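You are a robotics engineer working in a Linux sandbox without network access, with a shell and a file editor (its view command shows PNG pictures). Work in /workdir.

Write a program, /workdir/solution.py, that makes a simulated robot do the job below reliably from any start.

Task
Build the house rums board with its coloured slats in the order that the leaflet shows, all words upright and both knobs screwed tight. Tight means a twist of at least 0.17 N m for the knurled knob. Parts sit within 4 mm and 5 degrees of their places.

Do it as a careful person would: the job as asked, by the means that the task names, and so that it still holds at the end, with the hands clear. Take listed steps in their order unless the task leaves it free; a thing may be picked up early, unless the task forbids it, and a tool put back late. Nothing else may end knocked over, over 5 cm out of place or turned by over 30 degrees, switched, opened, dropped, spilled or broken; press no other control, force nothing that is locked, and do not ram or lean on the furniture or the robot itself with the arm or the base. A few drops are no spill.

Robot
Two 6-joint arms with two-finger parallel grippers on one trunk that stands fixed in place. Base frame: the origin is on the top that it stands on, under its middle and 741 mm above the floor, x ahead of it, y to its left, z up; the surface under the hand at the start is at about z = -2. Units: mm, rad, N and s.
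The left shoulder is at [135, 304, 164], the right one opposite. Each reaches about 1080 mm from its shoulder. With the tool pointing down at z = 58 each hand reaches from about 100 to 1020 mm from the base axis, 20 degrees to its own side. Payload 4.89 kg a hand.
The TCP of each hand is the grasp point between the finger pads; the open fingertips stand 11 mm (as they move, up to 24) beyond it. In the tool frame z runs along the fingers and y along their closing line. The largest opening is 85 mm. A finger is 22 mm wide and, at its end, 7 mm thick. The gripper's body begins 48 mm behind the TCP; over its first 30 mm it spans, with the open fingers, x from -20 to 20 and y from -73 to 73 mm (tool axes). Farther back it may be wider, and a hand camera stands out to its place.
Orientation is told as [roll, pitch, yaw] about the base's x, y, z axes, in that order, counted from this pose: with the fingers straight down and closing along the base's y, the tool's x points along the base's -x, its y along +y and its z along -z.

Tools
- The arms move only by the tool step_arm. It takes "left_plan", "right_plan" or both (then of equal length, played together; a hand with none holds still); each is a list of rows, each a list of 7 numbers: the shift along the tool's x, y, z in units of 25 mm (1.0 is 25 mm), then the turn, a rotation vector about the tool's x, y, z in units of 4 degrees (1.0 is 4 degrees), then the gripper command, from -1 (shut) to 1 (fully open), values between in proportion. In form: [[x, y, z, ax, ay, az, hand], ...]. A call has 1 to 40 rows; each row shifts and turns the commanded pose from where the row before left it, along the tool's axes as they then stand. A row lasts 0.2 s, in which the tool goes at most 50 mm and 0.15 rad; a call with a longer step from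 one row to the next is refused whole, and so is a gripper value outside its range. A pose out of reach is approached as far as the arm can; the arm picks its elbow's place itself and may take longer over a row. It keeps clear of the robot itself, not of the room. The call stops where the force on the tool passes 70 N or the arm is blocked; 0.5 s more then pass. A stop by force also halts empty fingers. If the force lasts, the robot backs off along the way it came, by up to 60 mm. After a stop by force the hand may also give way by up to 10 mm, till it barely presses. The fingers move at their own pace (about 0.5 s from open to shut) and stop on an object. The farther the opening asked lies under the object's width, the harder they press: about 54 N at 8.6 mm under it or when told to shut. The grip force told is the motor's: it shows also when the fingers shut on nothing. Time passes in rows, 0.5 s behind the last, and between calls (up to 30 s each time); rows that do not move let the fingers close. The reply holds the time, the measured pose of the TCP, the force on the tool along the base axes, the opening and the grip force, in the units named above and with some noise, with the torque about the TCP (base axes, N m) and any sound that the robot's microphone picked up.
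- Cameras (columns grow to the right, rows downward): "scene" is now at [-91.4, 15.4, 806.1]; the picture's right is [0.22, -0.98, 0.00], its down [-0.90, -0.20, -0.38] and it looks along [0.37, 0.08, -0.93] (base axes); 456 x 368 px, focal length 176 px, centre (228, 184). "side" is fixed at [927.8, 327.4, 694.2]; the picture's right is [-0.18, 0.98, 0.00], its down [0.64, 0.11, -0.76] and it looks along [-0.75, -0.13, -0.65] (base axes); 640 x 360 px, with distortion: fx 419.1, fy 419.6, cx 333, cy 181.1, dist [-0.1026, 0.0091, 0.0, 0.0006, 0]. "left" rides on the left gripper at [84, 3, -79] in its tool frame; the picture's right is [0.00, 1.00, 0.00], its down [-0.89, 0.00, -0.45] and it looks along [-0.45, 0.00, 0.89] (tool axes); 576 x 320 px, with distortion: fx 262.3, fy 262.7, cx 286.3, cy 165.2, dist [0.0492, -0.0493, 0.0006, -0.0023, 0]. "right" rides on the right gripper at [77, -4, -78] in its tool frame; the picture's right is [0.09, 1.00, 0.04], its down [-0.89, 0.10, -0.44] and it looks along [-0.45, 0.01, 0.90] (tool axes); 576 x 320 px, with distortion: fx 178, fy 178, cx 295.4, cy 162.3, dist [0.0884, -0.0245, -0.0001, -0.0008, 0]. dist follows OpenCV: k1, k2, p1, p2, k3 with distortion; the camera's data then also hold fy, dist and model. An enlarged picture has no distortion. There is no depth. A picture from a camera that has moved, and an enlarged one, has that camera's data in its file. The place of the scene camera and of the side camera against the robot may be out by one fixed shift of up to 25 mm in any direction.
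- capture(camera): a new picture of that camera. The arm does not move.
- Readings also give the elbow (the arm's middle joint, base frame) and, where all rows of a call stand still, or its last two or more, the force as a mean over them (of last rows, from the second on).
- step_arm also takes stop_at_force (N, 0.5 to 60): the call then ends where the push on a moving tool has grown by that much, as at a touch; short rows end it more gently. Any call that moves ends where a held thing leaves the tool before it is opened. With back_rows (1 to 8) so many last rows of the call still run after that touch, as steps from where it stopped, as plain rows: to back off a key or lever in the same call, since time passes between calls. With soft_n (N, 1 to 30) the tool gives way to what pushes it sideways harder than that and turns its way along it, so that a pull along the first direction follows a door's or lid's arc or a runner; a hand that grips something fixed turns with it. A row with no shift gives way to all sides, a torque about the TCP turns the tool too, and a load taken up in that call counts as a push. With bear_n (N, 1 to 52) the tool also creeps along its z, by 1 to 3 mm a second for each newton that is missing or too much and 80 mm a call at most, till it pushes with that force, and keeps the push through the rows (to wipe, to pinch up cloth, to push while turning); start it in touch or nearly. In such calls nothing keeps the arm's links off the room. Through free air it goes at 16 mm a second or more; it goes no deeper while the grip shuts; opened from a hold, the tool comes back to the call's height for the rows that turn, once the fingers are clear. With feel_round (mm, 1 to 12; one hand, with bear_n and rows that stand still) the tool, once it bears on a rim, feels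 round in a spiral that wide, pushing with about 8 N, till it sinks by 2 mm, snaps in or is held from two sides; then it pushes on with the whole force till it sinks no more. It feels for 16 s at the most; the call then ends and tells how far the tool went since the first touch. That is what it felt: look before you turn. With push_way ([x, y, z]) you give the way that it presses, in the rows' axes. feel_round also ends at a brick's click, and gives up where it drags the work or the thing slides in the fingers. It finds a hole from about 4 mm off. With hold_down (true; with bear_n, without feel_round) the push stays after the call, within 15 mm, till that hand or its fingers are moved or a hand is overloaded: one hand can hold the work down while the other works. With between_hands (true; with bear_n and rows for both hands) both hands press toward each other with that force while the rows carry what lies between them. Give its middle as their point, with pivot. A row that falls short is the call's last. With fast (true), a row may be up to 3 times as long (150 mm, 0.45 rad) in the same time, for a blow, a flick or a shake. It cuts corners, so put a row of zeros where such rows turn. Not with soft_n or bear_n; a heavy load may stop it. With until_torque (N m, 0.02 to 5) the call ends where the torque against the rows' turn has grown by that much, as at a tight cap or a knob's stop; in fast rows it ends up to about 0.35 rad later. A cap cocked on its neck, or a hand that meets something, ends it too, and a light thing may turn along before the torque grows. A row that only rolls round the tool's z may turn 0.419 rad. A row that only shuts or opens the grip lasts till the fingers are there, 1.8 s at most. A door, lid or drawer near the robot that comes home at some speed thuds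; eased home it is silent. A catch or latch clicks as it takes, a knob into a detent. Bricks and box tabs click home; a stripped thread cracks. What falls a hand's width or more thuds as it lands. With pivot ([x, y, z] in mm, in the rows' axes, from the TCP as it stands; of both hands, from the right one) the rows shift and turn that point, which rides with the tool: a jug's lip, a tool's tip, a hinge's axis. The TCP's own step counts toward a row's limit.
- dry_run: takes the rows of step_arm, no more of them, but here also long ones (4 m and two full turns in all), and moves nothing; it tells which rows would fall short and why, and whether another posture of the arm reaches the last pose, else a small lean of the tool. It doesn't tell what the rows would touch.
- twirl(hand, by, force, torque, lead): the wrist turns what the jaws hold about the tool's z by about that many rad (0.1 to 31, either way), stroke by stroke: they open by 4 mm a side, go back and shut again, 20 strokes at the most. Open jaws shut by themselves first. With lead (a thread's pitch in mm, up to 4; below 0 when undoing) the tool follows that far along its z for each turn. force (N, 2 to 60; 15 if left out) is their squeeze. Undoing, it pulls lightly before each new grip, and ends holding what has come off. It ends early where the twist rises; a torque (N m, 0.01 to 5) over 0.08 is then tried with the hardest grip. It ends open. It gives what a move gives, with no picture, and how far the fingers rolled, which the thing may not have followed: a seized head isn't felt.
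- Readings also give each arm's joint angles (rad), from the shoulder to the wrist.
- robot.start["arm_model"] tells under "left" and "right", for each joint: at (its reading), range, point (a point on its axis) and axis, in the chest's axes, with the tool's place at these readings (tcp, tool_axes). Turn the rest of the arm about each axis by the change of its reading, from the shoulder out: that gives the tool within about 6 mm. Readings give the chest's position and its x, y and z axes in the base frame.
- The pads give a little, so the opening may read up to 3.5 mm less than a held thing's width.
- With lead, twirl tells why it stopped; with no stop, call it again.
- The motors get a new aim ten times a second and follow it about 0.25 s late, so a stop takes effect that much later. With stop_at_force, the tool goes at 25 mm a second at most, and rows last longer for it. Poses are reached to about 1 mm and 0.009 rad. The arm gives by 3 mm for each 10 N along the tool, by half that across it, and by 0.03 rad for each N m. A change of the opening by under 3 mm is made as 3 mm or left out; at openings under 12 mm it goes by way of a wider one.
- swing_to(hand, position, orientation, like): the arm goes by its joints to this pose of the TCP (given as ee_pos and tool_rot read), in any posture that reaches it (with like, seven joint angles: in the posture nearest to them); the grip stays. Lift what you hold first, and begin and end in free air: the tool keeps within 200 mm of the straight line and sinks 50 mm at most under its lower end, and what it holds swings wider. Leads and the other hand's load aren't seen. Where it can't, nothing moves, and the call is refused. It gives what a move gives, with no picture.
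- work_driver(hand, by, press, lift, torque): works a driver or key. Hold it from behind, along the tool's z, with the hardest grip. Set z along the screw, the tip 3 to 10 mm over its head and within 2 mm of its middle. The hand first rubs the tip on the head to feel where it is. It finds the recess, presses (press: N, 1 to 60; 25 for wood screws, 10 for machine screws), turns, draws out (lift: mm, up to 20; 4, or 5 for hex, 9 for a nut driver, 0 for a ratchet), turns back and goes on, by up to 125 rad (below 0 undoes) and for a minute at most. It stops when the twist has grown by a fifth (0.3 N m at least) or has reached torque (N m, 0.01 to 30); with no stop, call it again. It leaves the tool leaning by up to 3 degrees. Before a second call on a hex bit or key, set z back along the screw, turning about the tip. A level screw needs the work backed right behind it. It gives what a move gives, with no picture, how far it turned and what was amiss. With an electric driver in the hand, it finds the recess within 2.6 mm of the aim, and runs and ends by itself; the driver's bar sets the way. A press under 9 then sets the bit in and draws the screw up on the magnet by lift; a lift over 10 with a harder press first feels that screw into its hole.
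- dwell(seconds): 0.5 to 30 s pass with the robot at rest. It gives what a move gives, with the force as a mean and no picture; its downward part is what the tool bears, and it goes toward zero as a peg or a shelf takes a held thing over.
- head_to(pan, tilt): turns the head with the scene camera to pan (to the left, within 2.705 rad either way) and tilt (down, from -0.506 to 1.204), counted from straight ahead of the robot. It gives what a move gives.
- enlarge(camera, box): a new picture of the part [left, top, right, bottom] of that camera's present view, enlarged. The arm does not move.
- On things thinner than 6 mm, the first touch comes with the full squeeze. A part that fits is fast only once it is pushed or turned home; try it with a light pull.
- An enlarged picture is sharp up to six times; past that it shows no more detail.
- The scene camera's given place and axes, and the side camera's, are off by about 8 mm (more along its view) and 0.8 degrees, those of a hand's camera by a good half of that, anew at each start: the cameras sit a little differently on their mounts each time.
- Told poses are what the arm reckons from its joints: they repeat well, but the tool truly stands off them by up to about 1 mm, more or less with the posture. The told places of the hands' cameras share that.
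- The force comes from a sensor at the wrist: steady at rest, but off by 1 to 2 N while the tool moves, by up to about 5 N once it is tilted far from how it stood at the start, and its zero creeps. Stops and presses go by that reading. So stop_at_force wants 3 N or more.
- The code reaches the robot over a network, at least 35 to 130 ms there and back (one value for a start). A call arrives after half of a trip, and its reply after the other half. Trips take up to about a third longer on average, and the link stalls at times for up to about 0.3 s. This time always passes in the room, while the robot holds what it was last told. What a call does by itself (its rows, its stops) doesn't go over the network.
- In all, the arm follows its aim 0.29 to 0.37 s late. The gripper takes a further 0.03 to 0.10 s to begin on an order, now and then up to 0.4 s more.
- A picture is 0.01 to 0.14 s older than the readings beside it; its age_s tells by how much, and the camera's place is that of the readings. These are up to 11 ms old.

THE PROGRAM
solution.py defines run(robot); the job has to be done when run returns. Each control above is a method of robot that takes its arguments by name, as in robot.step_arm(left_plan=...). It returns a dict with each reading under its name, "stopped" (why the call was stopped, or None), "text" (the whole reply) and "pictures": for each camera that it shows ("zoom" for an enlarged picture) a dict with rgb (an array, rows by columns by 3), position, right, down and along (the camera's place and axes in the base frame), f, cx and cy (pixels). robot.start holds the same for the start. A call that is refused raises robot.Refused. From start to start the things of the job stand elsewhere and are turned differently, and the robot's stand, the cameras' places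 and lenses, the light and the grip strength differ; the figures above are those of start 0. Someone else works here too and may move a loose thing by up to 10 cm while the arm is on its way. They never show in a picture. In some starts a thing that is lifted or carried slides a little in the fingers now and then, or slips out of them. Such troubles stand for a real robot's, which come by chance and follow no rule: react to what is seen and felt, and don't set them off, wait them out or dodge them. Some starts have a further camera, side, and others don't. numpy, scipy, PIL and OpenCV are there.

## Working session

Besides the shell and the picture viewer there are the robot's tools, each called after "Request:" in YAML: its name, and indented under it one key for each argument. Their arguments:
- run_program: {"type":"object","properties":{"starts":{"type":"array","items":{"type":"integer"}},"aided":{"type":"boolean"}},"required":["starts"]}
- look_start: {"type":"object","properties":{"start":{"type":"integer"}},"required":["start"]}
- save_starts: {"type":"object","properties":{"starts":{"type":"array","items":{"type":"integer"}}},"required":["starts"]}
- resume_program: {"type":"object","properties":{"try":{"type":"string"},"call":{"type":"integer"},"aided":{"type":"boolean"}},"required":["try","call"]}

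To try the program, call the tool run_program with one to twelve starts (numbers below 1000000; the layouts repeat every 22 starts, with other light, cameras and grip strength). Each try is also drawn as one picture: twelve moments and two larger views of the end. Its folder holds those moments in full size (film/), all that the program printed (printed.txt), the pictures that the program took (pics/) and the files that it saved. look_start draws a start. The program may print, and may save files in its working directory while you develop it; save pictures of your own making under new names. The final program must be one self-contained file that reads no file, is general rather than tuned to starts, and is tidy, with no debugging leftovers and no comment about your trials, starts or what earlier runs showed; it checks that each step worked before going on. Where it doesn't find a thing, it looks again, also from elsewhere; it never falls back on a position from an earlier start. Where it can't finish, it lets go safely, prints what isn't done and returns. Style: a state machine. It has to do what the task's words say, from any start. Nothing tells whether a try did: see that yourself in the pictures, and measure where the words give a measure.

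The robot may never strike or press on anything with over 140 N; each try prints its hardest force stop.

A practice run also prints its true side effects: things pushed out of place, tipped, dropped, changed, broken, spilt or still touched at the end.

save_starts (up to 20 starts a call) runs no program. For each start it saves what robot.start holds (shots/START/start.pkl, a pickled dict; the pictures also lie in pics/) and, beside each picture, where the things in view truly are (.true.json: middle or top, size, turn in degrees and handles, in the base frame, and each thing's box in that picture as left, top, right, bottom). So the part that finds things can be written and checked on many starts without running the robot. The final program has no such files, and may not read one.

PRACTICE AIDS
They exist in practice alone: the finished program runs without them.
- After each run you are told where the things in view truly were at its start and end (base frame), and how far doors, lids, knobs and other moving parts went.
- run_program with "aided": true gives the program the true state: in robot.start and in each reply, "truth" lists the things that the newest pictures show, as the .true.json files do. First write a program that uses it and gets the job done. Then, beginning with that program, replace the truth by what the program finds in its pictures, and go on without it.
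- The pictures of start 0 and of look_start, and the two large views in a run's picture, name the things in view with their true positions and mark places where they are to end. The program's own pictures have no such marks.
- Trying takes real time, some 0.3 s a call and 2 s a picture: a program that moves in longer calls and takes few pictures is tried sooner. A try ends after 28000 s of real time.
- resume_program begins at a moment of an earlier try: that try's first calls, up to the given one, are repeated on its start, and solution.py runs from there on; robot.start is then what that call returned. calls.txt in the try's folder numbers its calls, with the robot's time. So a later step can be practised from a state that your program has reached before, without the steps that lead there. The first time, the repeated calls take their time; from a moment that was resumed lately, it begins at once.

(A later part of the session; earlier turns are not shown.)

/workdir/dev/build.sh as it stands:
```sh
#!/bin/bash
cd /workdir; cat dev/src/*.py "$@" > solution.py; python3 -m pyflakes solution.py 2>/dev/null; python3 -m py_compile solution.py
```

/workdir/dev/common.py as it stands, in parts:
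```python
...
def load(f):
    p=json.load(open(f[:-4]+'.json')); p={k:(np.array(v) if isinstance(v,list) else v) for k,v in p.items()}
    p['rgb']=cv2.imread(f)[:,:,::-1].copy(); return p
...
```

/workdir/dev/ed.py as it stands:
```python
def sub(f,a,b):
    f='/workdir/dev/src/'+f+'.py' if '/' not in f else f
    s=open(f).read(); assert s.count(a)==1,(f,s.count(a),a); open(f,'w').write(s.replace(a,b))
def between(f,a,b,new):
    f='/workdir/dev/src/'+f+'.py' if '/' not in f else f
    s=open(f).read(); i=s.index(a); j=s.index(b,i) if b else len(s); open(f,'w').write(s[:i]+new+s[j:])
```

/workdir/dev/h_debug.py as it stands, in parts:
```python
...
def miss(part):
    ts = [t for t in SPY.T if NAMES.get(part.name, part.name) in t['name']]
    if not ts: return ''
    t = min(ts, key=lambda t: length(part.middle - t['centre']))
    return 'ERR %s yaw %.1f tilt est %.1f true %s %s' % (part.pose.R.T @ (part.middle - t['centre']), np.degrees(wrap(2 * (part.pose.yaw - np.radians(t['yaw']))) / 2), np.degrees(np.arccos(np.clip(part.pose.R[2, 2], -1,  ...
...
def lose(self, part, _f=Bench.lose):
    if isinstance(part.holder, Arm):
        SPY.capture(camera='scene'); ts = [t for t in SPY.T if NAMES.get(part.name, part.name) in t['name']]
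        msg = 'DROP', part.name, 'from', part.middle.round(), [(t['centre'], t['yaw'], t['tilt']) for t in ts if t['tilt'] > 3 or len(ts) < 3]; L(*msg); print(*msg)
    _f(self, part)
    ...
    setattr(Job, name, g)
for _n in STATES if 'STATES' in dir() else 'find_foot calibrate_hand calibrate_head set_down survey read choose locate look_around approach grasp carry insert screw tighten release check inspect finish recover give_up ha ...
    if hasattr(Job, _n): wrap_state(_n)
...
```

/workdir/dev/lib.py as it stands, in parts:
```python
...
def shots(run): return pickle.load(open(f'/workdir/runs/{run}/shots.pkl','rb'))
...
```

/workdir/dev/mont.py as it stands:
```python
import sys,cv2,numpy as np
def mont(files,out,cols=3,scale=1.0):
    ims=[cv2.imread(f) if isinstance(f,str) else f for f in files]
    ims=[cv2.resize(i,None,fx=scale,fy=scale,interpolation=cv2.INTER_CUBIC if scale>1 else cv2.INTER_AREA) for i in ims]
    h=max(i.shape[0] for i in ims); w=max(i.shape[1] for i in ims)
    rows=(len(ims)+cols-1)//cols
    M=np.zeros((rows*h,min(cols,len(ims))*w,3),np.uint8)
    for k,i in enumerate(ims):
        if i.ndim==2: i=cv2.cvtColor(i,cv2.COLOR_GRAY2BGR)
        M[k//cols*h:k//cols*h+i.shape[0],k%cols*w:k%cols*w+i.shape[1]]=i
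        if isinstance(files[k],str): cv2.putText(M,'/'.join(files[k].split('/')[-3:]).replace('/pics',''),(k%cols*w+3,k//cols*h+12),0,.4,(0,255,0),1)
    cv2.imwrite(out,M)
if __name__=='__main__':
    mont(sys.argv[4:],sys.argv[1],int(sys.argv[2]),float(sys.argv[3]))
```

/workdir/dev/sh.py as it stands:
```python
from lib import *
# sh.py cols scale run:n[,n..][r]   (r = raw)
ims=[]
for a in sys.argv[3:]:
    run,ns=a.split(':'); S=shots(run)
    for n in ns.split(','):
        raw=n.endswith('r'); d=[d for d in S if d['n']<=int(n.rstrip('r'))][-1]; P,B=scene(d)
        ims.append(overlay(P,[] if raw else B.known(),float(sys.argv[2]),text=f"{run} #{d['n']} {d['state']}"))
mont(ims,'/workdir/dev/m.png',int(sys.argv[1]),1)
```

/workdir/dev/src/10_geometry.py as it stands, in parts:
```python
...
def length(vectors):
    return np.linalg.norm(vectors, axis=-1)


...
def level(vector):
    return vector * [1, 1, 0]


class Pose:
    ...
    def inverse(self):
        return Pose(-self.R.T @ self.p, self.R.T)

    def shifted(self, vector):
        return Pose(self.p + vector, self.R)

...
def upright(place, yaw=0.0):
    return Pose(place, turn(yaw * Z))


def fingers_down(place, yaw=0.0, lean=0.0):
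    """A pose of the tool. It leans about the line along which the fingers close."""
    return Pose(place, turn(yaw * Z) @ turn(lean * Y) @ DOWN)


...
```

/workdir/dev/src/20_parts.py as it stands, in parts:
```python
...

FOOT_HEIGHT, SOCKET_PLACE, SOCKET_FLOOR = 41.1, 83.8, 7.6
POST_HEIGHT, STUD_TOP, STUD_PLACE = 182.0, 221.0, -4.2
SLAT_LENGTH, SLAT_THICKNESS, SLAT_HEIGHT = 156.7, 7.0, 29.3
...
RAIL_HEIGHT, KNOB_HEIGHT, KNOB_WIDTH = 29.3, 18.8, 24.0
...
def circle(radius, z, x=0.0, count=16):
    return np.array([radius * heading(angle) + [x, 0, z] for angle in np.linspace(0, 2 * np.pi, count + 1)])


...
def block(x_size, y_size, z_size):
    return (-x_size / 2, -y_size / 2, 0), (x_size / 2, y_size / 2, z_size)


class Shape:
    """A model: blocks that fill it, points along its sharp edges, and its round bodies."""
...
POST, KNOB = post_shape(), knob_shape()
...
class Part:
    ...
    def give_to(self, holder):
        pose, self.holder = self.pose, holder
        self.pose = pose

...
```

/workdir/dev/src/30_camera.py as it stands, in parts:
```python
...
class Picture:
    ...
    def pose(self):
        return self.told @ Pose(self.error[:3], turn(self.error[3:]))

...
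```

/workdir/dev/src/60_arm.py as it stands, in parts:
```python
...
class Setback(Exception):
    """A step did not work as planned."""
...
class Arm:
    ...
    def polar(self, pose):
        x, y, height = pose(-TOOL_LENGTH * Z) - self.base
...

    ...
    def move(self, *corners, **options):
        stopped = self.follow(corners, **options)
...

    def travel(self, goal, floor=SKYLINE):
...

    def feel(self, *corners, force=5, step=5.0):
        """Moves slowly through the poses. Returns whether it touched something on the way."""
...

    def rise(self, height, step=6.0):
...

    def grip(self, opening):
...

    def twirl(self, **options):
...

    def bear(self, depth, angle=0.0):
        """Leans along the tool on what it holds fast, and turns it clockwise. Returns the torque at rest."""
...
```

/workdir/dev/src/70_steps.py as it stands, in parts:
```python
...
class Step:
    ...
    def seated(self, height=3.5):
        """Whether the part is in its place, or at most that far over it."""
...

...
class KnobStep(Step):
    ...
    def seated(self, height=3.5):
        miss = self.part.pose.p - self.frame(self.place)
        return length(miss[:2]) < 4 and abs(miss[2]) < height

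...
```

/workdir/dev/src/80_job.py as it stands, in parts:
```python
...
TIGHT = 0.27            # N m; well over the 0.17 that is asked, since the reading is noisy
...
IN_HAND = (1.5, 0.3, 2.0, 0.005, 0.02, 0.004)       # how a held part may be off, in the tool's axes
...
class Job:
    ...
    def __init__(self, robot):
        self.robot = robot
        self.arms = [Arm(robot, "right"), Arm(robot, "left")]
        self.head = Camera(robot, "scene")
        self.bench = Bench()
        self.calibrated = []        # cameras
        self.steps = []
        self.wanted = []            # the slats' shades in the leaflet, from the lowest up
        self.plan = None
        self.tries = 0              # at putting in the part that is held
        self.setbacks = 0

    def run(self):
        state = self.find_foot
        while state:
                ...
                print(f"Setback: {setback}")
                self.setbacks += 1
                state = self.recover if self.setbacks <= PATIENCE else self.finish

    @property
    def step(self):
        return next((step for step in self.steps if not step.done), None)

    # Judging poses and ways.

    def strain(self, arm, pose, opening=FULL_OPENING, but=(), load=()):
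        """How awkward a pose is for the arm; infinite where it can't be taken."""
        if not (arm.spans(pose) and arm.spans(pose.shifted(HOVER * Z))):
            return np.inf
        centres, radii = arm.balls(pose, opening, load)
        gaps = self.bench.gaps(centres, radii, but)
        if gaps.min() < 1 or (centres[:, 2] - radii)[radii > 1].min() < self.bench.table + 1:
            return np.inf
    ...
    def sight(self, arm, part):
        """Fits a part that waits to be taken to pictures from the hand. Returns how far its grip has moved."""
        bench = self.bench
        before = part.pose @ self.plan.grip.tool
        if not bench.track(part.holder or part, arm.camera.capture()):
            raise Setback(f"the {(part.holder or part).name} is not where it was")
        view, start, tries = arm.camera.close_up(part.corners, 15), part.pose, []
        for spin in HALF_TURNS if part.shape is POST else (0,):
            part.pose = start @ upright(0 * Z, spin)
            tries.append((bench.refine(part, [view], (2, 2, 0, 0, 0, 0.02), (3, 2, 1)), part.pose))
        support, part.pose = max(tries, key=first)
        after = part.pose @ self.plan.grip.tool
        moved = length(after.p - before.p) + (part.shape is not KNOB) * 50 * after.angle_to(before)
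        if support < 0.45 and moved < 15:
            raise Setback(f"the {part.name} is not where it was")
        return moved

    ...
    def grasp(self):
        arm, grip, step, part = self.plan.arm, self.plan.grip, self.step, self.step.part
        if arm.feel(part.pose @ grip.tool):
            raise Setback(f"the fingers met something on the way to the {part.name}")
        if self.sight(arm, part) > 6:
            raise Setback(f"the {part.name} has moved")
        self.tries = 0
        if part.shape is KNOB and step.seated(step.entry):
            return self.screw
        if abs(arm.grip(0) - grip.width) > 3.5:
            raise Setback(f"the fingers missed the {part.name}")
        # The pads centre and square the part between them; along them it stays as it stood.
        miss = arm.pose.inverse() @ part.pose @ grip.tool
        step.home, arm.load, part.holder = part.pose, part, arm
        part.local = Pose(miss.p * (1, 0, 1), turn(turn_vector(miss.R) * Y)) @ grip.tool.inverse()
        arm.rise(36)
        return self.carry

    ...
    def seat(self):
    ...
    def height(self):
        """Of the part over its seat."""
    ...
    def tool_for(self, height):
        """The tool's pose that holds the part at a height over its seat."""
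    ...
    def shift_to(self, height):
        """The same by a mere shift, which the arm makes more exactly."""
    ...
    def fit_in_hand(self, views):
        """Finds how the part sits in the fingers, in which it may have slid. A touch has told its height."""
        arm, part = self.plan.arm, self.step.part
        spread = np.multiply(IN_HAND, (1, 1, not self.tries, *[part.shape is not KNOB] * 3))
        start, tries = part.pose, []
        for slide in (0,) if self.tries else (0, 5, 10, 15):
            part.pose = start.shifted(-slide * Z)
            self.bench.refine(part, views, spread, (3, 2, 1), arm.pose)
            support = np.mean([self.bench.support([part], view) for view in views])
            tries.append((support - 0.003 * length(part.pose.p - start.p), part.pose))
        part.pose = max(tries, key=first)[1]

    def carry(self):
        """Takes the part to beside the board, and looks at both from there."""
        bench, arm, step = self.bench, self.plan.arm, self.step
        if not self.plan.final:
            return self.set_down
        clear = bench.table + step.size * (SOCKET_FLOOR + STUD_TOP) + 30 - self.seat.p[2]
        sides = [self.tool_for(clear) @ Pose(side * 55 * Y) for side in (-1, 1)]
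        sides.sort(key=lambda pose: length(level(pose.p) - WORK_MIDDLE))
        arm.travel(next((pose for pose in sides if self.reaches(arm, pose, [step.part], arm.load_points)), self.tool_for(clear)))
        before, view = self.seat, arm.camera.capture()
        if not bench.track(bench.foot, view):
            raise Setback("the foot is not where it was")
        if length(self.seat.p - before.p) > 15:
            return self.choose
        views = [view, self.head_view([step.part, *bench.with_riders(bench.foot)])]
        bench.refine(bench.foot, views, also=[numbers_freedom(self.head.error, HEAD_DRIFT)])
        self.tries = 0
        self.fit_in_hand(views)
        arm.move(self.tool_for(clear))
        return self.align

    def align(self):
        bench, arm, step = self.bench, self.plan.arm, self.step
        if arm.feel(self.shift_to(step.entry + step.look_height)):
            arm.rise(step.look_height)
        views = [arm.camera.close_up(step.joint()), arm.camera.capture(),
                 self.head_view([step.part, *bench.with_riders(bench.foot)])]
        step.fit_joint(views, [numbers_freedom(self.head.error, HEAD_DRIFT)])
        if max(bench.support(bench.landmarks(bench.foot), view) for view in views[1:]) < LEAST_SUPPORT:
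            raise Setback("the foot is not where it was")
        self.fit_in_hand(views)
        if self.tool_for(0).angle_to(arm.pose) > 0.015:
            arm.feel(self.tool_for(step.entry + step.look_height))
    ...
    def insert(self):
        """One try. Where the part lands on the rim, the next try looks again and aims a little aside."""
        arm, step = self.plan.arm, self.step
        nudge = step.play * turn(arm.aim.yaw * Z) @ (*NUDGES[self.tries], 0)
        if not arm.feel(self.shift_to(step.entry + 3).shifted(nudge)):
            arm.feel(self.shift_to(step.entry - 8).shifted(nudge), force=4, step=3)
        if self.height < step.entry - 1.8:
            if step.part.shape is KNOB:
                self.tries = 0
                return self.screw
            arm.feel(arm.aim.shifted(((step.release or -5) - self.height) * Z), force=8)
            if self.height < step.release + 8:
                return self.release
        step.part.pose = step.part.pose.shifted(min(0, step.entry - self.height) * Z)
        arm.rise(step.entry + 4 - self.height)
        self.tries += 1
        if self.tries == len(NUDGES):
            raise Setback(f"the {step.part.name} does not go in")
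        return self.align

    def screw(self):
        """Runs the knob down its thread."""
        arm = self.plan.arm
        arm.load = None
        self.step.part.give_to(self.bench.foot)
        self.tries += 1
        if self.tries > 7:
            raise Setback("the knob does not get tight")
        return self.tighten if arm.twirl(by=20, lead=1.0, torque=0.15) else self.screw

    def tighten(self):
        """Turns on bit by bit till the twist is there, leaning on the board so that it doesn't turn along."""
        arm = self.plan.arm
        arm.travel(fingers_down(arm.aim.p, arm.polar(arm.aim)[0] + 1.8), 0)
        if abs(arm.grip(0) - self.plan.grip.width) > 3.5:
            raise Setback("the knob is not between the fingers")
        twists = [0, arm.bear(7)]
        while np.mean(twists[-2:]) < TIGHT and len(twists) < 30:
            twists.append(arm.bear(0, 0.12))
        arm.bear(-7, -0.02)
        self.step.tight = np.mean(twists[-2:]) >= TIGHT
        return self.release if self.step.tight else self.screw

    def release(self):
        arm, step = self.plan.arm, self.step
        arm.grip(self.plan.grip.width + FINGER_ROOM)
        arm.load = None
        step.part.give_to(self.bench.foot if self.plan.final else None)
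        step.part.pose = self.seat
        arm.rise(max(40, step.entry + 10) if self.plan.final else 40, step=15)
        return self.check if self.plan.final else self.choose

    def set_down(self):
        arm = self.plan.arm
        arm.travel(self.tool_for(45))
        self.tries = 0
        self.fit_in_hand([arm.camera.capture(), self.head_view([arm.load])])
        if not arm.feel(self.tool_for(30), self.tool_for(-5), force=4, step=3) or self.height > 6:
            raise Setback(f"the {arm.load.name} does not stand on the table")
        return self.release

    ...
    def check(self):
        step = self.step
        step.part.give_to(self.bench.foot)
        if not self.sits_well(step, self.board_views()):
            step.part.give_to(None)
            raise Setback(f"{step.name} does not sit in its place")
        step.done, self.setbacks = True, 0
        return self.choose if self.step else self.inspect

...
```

```bash
cd /workdir/dev && sed -i "s/d=\[d for d in S if d\['state'\]==st\]\[-1\]; /\n        L=[d for d in S if d['state']==st]\n        if not L: continue\n        d=L[-1]; /" t_knob2.py && python3 t_knob2.py
```

```text
[([24.0, 24.0, 19.0], [-7.0, 11.0]), ([24.0, 24.0, 19.0], [-7.0, 11.0]), ([25.0, 25.0, 19.0], [-4.0, 15.0]), ([25.0, 25.0, 19.0], [-4.0, 15.0]), ([24.0, 24.0, 18.0], [-2.0, 16.0]), ([24.0, 24.0, 18.0], [-2.0, 16.0])]
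-2 [-1.2  -1.84 -1.49 -1.4   0.47 -1.71 -3.88] -1.58 0.995 1.019
0 [-0.63 -1.16 -0.81 -0.84 -0.41 -0.88 -0.96] -0.81 0.997 1.005
2 [-0.07 -0.48 -0.16 -0.3   0.25 -0.06 -0.18] -0.14 0.997 0.996
4 [0.47 0.17 0.47 0.21 0.88 0.71 0.55] 0.5 0.997 0.988
```

```bash
cd /workdir/dev && python3 - <<'E'
from ed import *
between('20_parts','def knob_shape','FOOT = board',
'''def knob_shape():
    dome = [circle(12.25 * np.cos(angle), 13.9 + (KNOB_HEIGHT - 14.1) * np.sin(angle), count=40)
            for angle in np.linspace(0, 1.4, 6)]
    return Shape([block(15, 15, 13.9)], [dome[0]], [[circle(12.25, 4.3, count=40), *dome]])


''')
E
python3 sh.py 3 1 021_start6:300,303,312,313,314,330
```

```text
(no output)
```

View /workdir/dev/m.png

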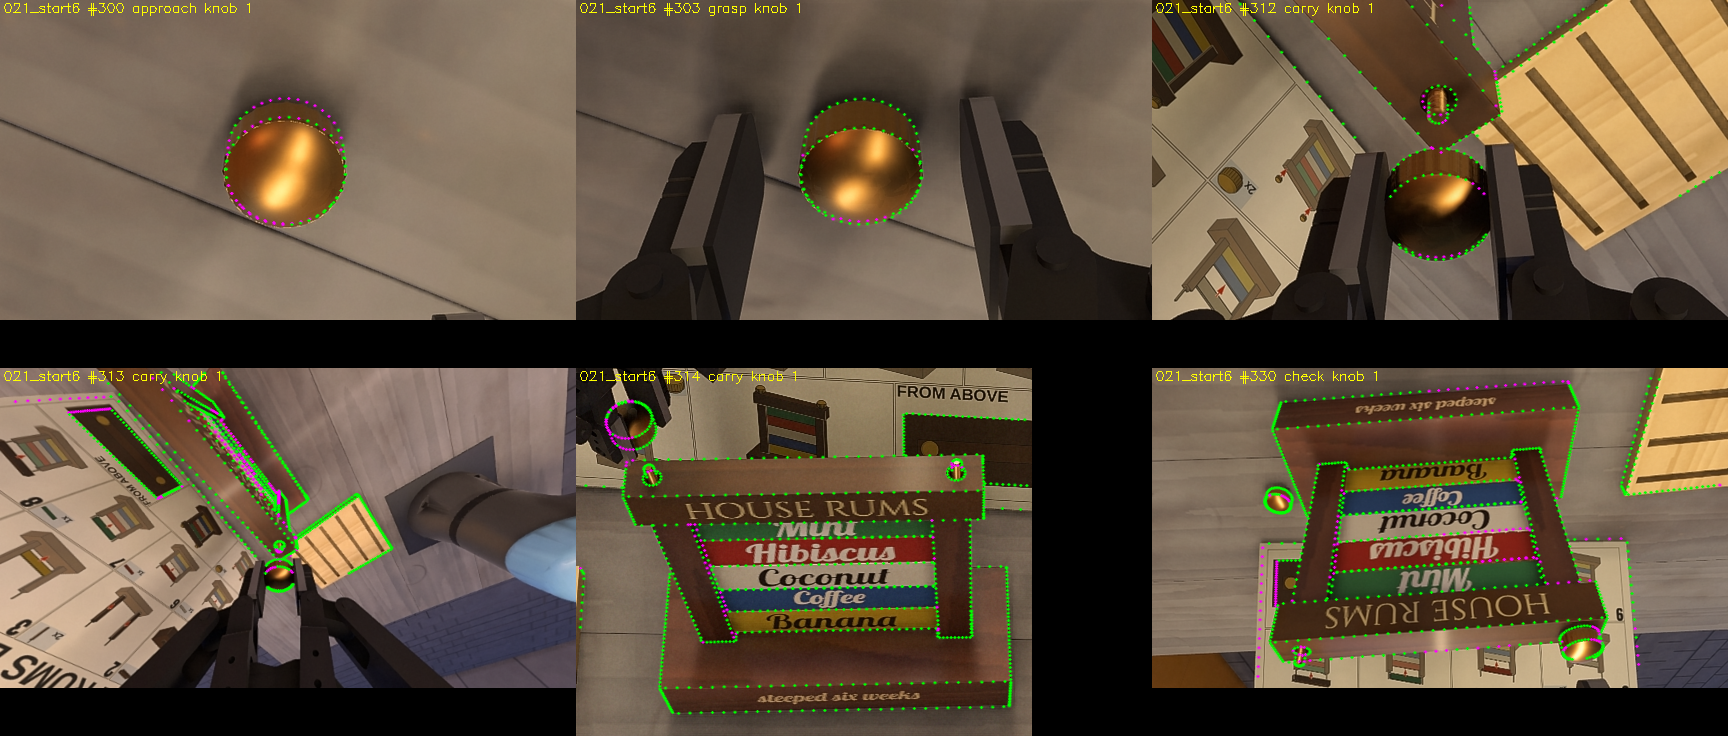

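```bash
cd /workdir && ls runs/021_start6 runs/021_start6/film; ls runs/021_start6/pics | tail -5; cat runs/021_start6/printed.txt; cd dev; python3 - <<'E'
from lib import *
S=shots('021_start6')
for t in S[-1]['truth']: print({k:v for k,v in t.items() if k!='box'})
E
```

```text
runs/021_start6:
calls.txt
film
film.png
log.txt
pics
printed.txt
shots.pkl
solution.py

runs/021_start6/film:
00_0s.png
01_14s.png
02_58s.png
03_83s.png
04_119s.png
05_157s.png
06_239s.png
07_300s.png
08_421s.png
09_562s.png
10_845s.png
11_922s.png
412_zoom.png
415_zoom.json
415_zoom.png
416_zoom.json
416_zoom.png
The board is built.
calls 373 t 922 real 1156 cpu 59
{'name': 'board foot', 'centre': [358.0, 99.0, 19.0], 'size': [245.0, 94.0, 41.0], 'yaw': -88.0, 'tilt': 0, 'foot_top_z': [-2.0, 39.0]}
{'name': 'grooved post', 'centre': [361.0, 16.0, 117.0], 'size': [24.0, 22.0, 221.0], 'yaw': 92.0, 'tilt': 0, 'foot_top_z': [6.0, 227.0]}
{'name': 'grooved post', 'centre': [354.0, 183.0, 116.0], 'size': [24.0, 22.0, 221.0], 'yaw': -88.0, 'tilt': 0, 'foot_top_z': [6.0, 227.0]}
{'name': 'banana slat', 'centre': [358.0, 101.0, 54.0], 'size': [157.0, 7.0, 29.0], 'yaw': -88.0, 'tilt': 0, 'foot_top_z': [39.0, 68.0]}
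{'name': 'coffee slat', 'centre': [358.0, 99.0, 83.0], 'size': [157.0, 7.0, 29.0], 'yaw': -88.0, 'tilt': 0, 'foot_top_z': [68.0, 98.0]}
{'name': 'coconut slat', 'centre': [358.0, 100.0, 112.0], 'size': [157.0, 7.0, 29.0], 'yaw': 92.0, 'tilt': 0, 'foot_top_z': [98.0, 127.0]}
{'name': 'hibiscus slat', 'centre': [358.0, 99.0, 142.0], 'size': [157.0, 7.0, 29.0], 'yaw': 92.0, 'tilt': 0, 'foot_top_z': [127.0, 156.0]}
{'name': 'mint slat', 'centre': [357.0, 99.0, 171.0], 'size': [157.0, 7.0, 29.0], 'yaw': 92.0, 'tilt': 0, 'foot_top_z': [156.0, 186.0]}
{'name': 'title rail', 'centre': [357.0, 99.0, 202.0], 'size': [208.0, 25.0, 29.0], 'yaw': 92.0, 'tilt': 0, 'foot_top_z': [188.0, 217.0]}
{'name': 'knurled knob', 'centre': [354.0, 186.0, 226.0], 'size': [25.0, 25.0, 19.0], 'yaw': 49.0, 'tilt': 0, 'foot_top_z': [217.0, 236.0]}
{'name': 'knurled knob', 'centre': [361.0, 13.0, 227.0], 'size': [25.0, 25.0, 19.0], 'yaw': -12.0, 'tilt': 0, 'foot_top_z': [217.0, 236.0]}
{'name': 'post block', 'centre': [159.0, -181.0, 16.0], 'size': [71.0, 137.0, 35.0], 'yaw': -106.0, 'tilt': 0, 'foot_top_z': [-2.0, 33.0]}
{'name': 'leaflet', 'centre': [589.0, 113.0, 133.0], 'size': [427.0, 196.0, 270.0], 'yaw': -93.0, 'tilt': 0, 'foot_top_z': [-2.0, 268.0]}
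{'name': 'slat block', 'centre': [308.0, 379.0, 6.0], 'size': [176.0, 212.0, 16.0], 'yaw': -85.0, 'tilt': 0, 'foot_top_z': [-2.0, 14.0]}
```

```bash
cd /workdir/dev; cat > endstate.py <<'E'
from lib import *
import os
for r in sys.argv[1:]:
  for f in sorted(glob.glob(f'/workdir/runs/{r}*/shots.pkl')):
    S=pickle.load(open(f,'rb')); T=None
    for d in S[::-1]:
        if sum('knob' in t['name'] for t in d['truth'])==2 and any('foot' in t['name'] for t in d['truth']): T=d['truth']; break
    if not T: continue
    F=[t for t in T if 'foot' in t['name']][0]; P=[t for t in T if 'grooved' in t['name']]
    if len(P)<2: continue
    v=np.subtract(P[1]['centre'],P[0]['centre']); k=F['size'][0]/244.8
    fr=upright([*F['centre'][:2],F['foot_top_z'][0]],np.arctan2(v[1],v[0])).inverse()
    print(f.split('/')[-2],'k %.3f'%k,*['%s%s'%(t['name'][:2],(fr(t['centre'])/k).round(1)) for t in T if any(n in t['name'] for n in('groov','rail','knob'))])
E
python3 endstate.py 016 017 018 019 020 021 | sed 's/  */ /g'
```

```text
016_start2 k 1.001 gr[-308.5 -11.7 117.9] gr[-84.1 -11.7 155.9] ti[-244.4 212.9 14. ] kn[ 21.4 -167. 9. ] kn[ -82. -169.1 9. ]
017_start2 k 1.001 gr[-83.5 0. 117.9] gr[ 83.5 0. 117.9] ti[ 0. 0. 259.8] kn[ -1.8 168.3 9. ] kn[101.2 158.4 9. ]
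018_start0 k 0.964 gr[ 31.8 -300.2 118.3] gr[ 102.6 -300.2 118.3] ti[-298.8 -71.7 14.5] kn[ 167. -136.6 9.3] kn[ -92. -146.8 9.3]
018_start10 k 1.029 gr[-83.9 0.3 152.5] gr[ 83.2 0.3 118.5] ti[ 254.2 -146.6 14.6] kn[ 109.7 -100.2 9.7] kn[138.5 85.3 9.7]
018_start12 k 0.968 gr[-83.7 0. 118.8] gr[ 83.7 0. 118.8] ti[ -27.3 -155. 15.5] kn[-56.2 178.8 9.3] kn[247.2 80.5 9.3]
018_start14 k 0.976 gr[-82. 0. 160.8] gr[ 83.4 0. 118.8] ti[ 168.1 -219.7 15.4] kn[ 56.9 279.2 10.2] kn[ 51.5 200.5 10.2]
018_start15 k 0.972 gr[-81.3 0.7 351.8] gr[ 83.2 0.7 118.3] ti[ 125.7 -162.4 14.4] kn[75.1 78.5 9.3] kn[178.8 28.3 9.3]
018_start2 k 1.001 gr[-83.1 -0.2 117.9] gr[ 84. -0.2 117.9] ti[ 0.9 -0.4 203.8] kn[ 87.6 0.3 226.8] kn[-60.6 61. 9. ]
018_start3 k 0.972 gr[-83.8 -0.4 118.3] gr[ 83.1 -0.4 118.3] ti[ 133.1 -274.1 14.4] kn[227.5 -23. 9.3] kn[173.8 28.1 9.3]
018_start4 k 1.017 gr[-84.7 -0.1 118. ] gr[ 83.7 -0.1 118. ] ti[ 0. 0. 204.5] kn[ 87.8 -0.4 228.1] kn[-123.4 101.1 9.8]
018_start5 k 1.029 gr[-205.7 82.3 118.5] gr[-20.1 82.3 159.3] ti[-209.1 -86. 14.6] kn[-155.4 350.1 8.7] kn[-259.4 247.7 8.7]
018_start6 k 1.001 gr[-147.2 -324.5 117.9] gr[ -76.4 -324.5 117.9] ti[-274.6 -40.1 15. ] kn[ 74.7 -271.7 9. ] kn[ 99.3 -132.2 9. ]
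018_start8 k 1.001 gr[-83.7 -0. 117.9] gr[ 83.7 0. 117.9] ti[ 115.1 -188.6 15. ] kn[181.4 42.3 10. ] kn[330.1 140.7 10. ]
018_start9 k 0.964 gr[-208.9 -202.7 118.3] gr[-139.2 -202.7 118.3] ti[-142.4 137.9 14.5] kn[-351.3 -22.9 9.3] kn[-112.6 -122. 9.3]
021_start0 k 0.964 gr[-84.1 0.4 118.3] gr[ 82.9 0.4 118.3] ti[ 0. 0. 204.3] kn[-162.2 143.5 9.3] kn[-11.2 251.3 9.3]
021_start6 k 1.001 gr[-83. 0.5 118.9] gr[ 84. 0.5 117.9] ti[ 0. 1. 203.8] kn[ 87. 0.4 227.8] kn[-86. 0.6 228.8]
021_start9 k 0.964 gr[-83.3 0.6 118.3] gr[ 84. 0.6 118.3] ti[ 0. 0. 203.3] kn[-87.3 -0.3 228.2] kn[-258.5 328.1 9.3]
```

```bash
cd /workdir/dev; python3 - <<'E'
from ed import *
sub('20_parts','41.1, 83.8, 7.6','41.1, 83.7, 7.6')
sub('20_parts','182.0, 221.0, -4.2','182.0, 221.0, -3.8')
sub('70_steps','return length(miss[:2]) < 4 and abs(miss[2]) < height','return length(miss[:2]) < 6 and abs(miss[2]) < height')
sub('80_job','''        self.tries = 0              # at putting in the part that is held
''','''        self.tries = 0              # at putting in the part that is held
        self.gauged = False         # whether a touch has told how deep that part hangs
''')
sub('80_job','''        self.tries = 0
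        if part.shape is KNOB and step.seated(step.entry):''','''        if part.shape is KNOB and step.seated(step.entry):
            self.tries = 0''')
sub('80_job','''        """Finds how the part sits in the fingers, in which it may have slid. A touch has told its height."""
''','''        """Finds how the part sits in the fingers, in which it may have slid."""
''')
sub('80_job','''        spread = np.multiply(IN_HAND, (1, 1, not self.tries, *[part.shape is not KNOB] * 3))
''','''        large = part.shape is not KNOB      # a small part's distance from the camera doesn't show
        spread = np.multiply(IN_HAND, (large or self.gauged, 1, not self.gauged, large, large, large))
''')
sub('80_job','for slide in (0,) if self.tries else','for slide in (0,) if self.gauged else')
sub('80_job','''        if not self.plan.final:
            return self.set_down
''','''        self.tries, self.gauged = 0, False
        if not self.plan.final:
            return self.set_down
''')
sub('80_job','''        self.tries = 0
        self.fit_in_hand(views)
        arm.move(self.tool_for(clear))
        return self.align
''','''        self.fit_in_hand(views)
        arm.move(self.tool_for(clear))
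        return self.gauge if step.part.shape is KNOB else self.align

    def gauge(self):
        """A knob sinks only a little onto its stud. A touch on the rail gives the height to compare that with."""
        arm, knob = self.plan.arm, self.step.part
        inward = 0.45 * level(self.bench.foot.pose.p - self.seat.p)
        arm.move(self.shift_to(self.height).shifted(inward))
        if not (arm.feel(self.shift_to(4).shifted(inward)) or arm.feel(self.shift_to(-12).shifted(inward), force=4, step=3)):
            raise Setback("the knob does not touch the rail")
        knob.pose, self.gauged = knob.pose.shifted(-self.height * Z), True
        arm.rise(self.step.entry + self.step.look_height, step=15)
        return self.align
''')
sub('80_job','''        step.part.pose = step.part.pose.shifted(min(0, step.entry - self.height) * Z)
''','''        step.part.pose, self.gauged = step.part.pose.shifted(min(0, step.entry - self.height) * Z), True
''')
between('80_job','    def screw(self):','    def release(self):','''    def screw(self):
        """Runs the knob down its thread."""
        arm, knob = self.plan.arm, self.step.part
        arm.load = None
        knob.give_to(self.bench.foot)
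        self.tries += 1
        if self.tries > 7:
            raise Setback("the knob does not get tight")
        stopped = arm.twirl(by=20, lead=1.0, torque=0.15)
        if arm.width < self.plan.grip.width - 5:
            self.miss(knob)
        return self.tighten if stopped else self.screw

    def tighten(self):
        """Turns on bit by bit till the twist is there, leaning on the board so that it doesn't turn along."""
        arm = self.plan.arm
        arm.travel(fingers_down(arm.aim.p, arm.polar(arm.aim)[0] + 1.8), 0)
        if abs(arm.grip(0) - self.plan.grip.width) > 3.5:
            self.miss(self.step.part)
        twists = [0, arm.bear(7)]
        while np.mean(twists[-2:]) < TIGHT and len(twists) < 30:
            twists.append(arm.bear(0, 0.04 if twists[-1] > TIGHT else 0.12))
        arm.bear(-7)
        self.step.tight = np.mean(twists[-2:]) >= TIGHT
        return self.release if self.step.tight else self.screw

''')
sub('80_job','''        self.tries = 0
        self.fit_in_hand([arm.camera''','''        self.fit_in_hand([arm.camera''')
sub('80_job','''    # Judging poses and ways.
''','''    def miss(self, part):
        self.bench.lose(part)
        raise Setback(f"the {part.name} is not where it should be")

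    # Judging poses and ways.
''')
sub('80_job','''            raise Setback(f"the {part.name} is not where it was")
''','''            self.miss(part)
''')
sub('80_job','''            step.part.give_to(None)
            raise Setback(f"{step.name} does not sit in its place")
''','''            self.miss(step.part)
''')
sub('/workdir/dev/h_debug.py',"carry insert","carry gauge align insert")
E
cd ..; bash dev/build.sh dev/h_debug.py
```

```text
(no output)
```

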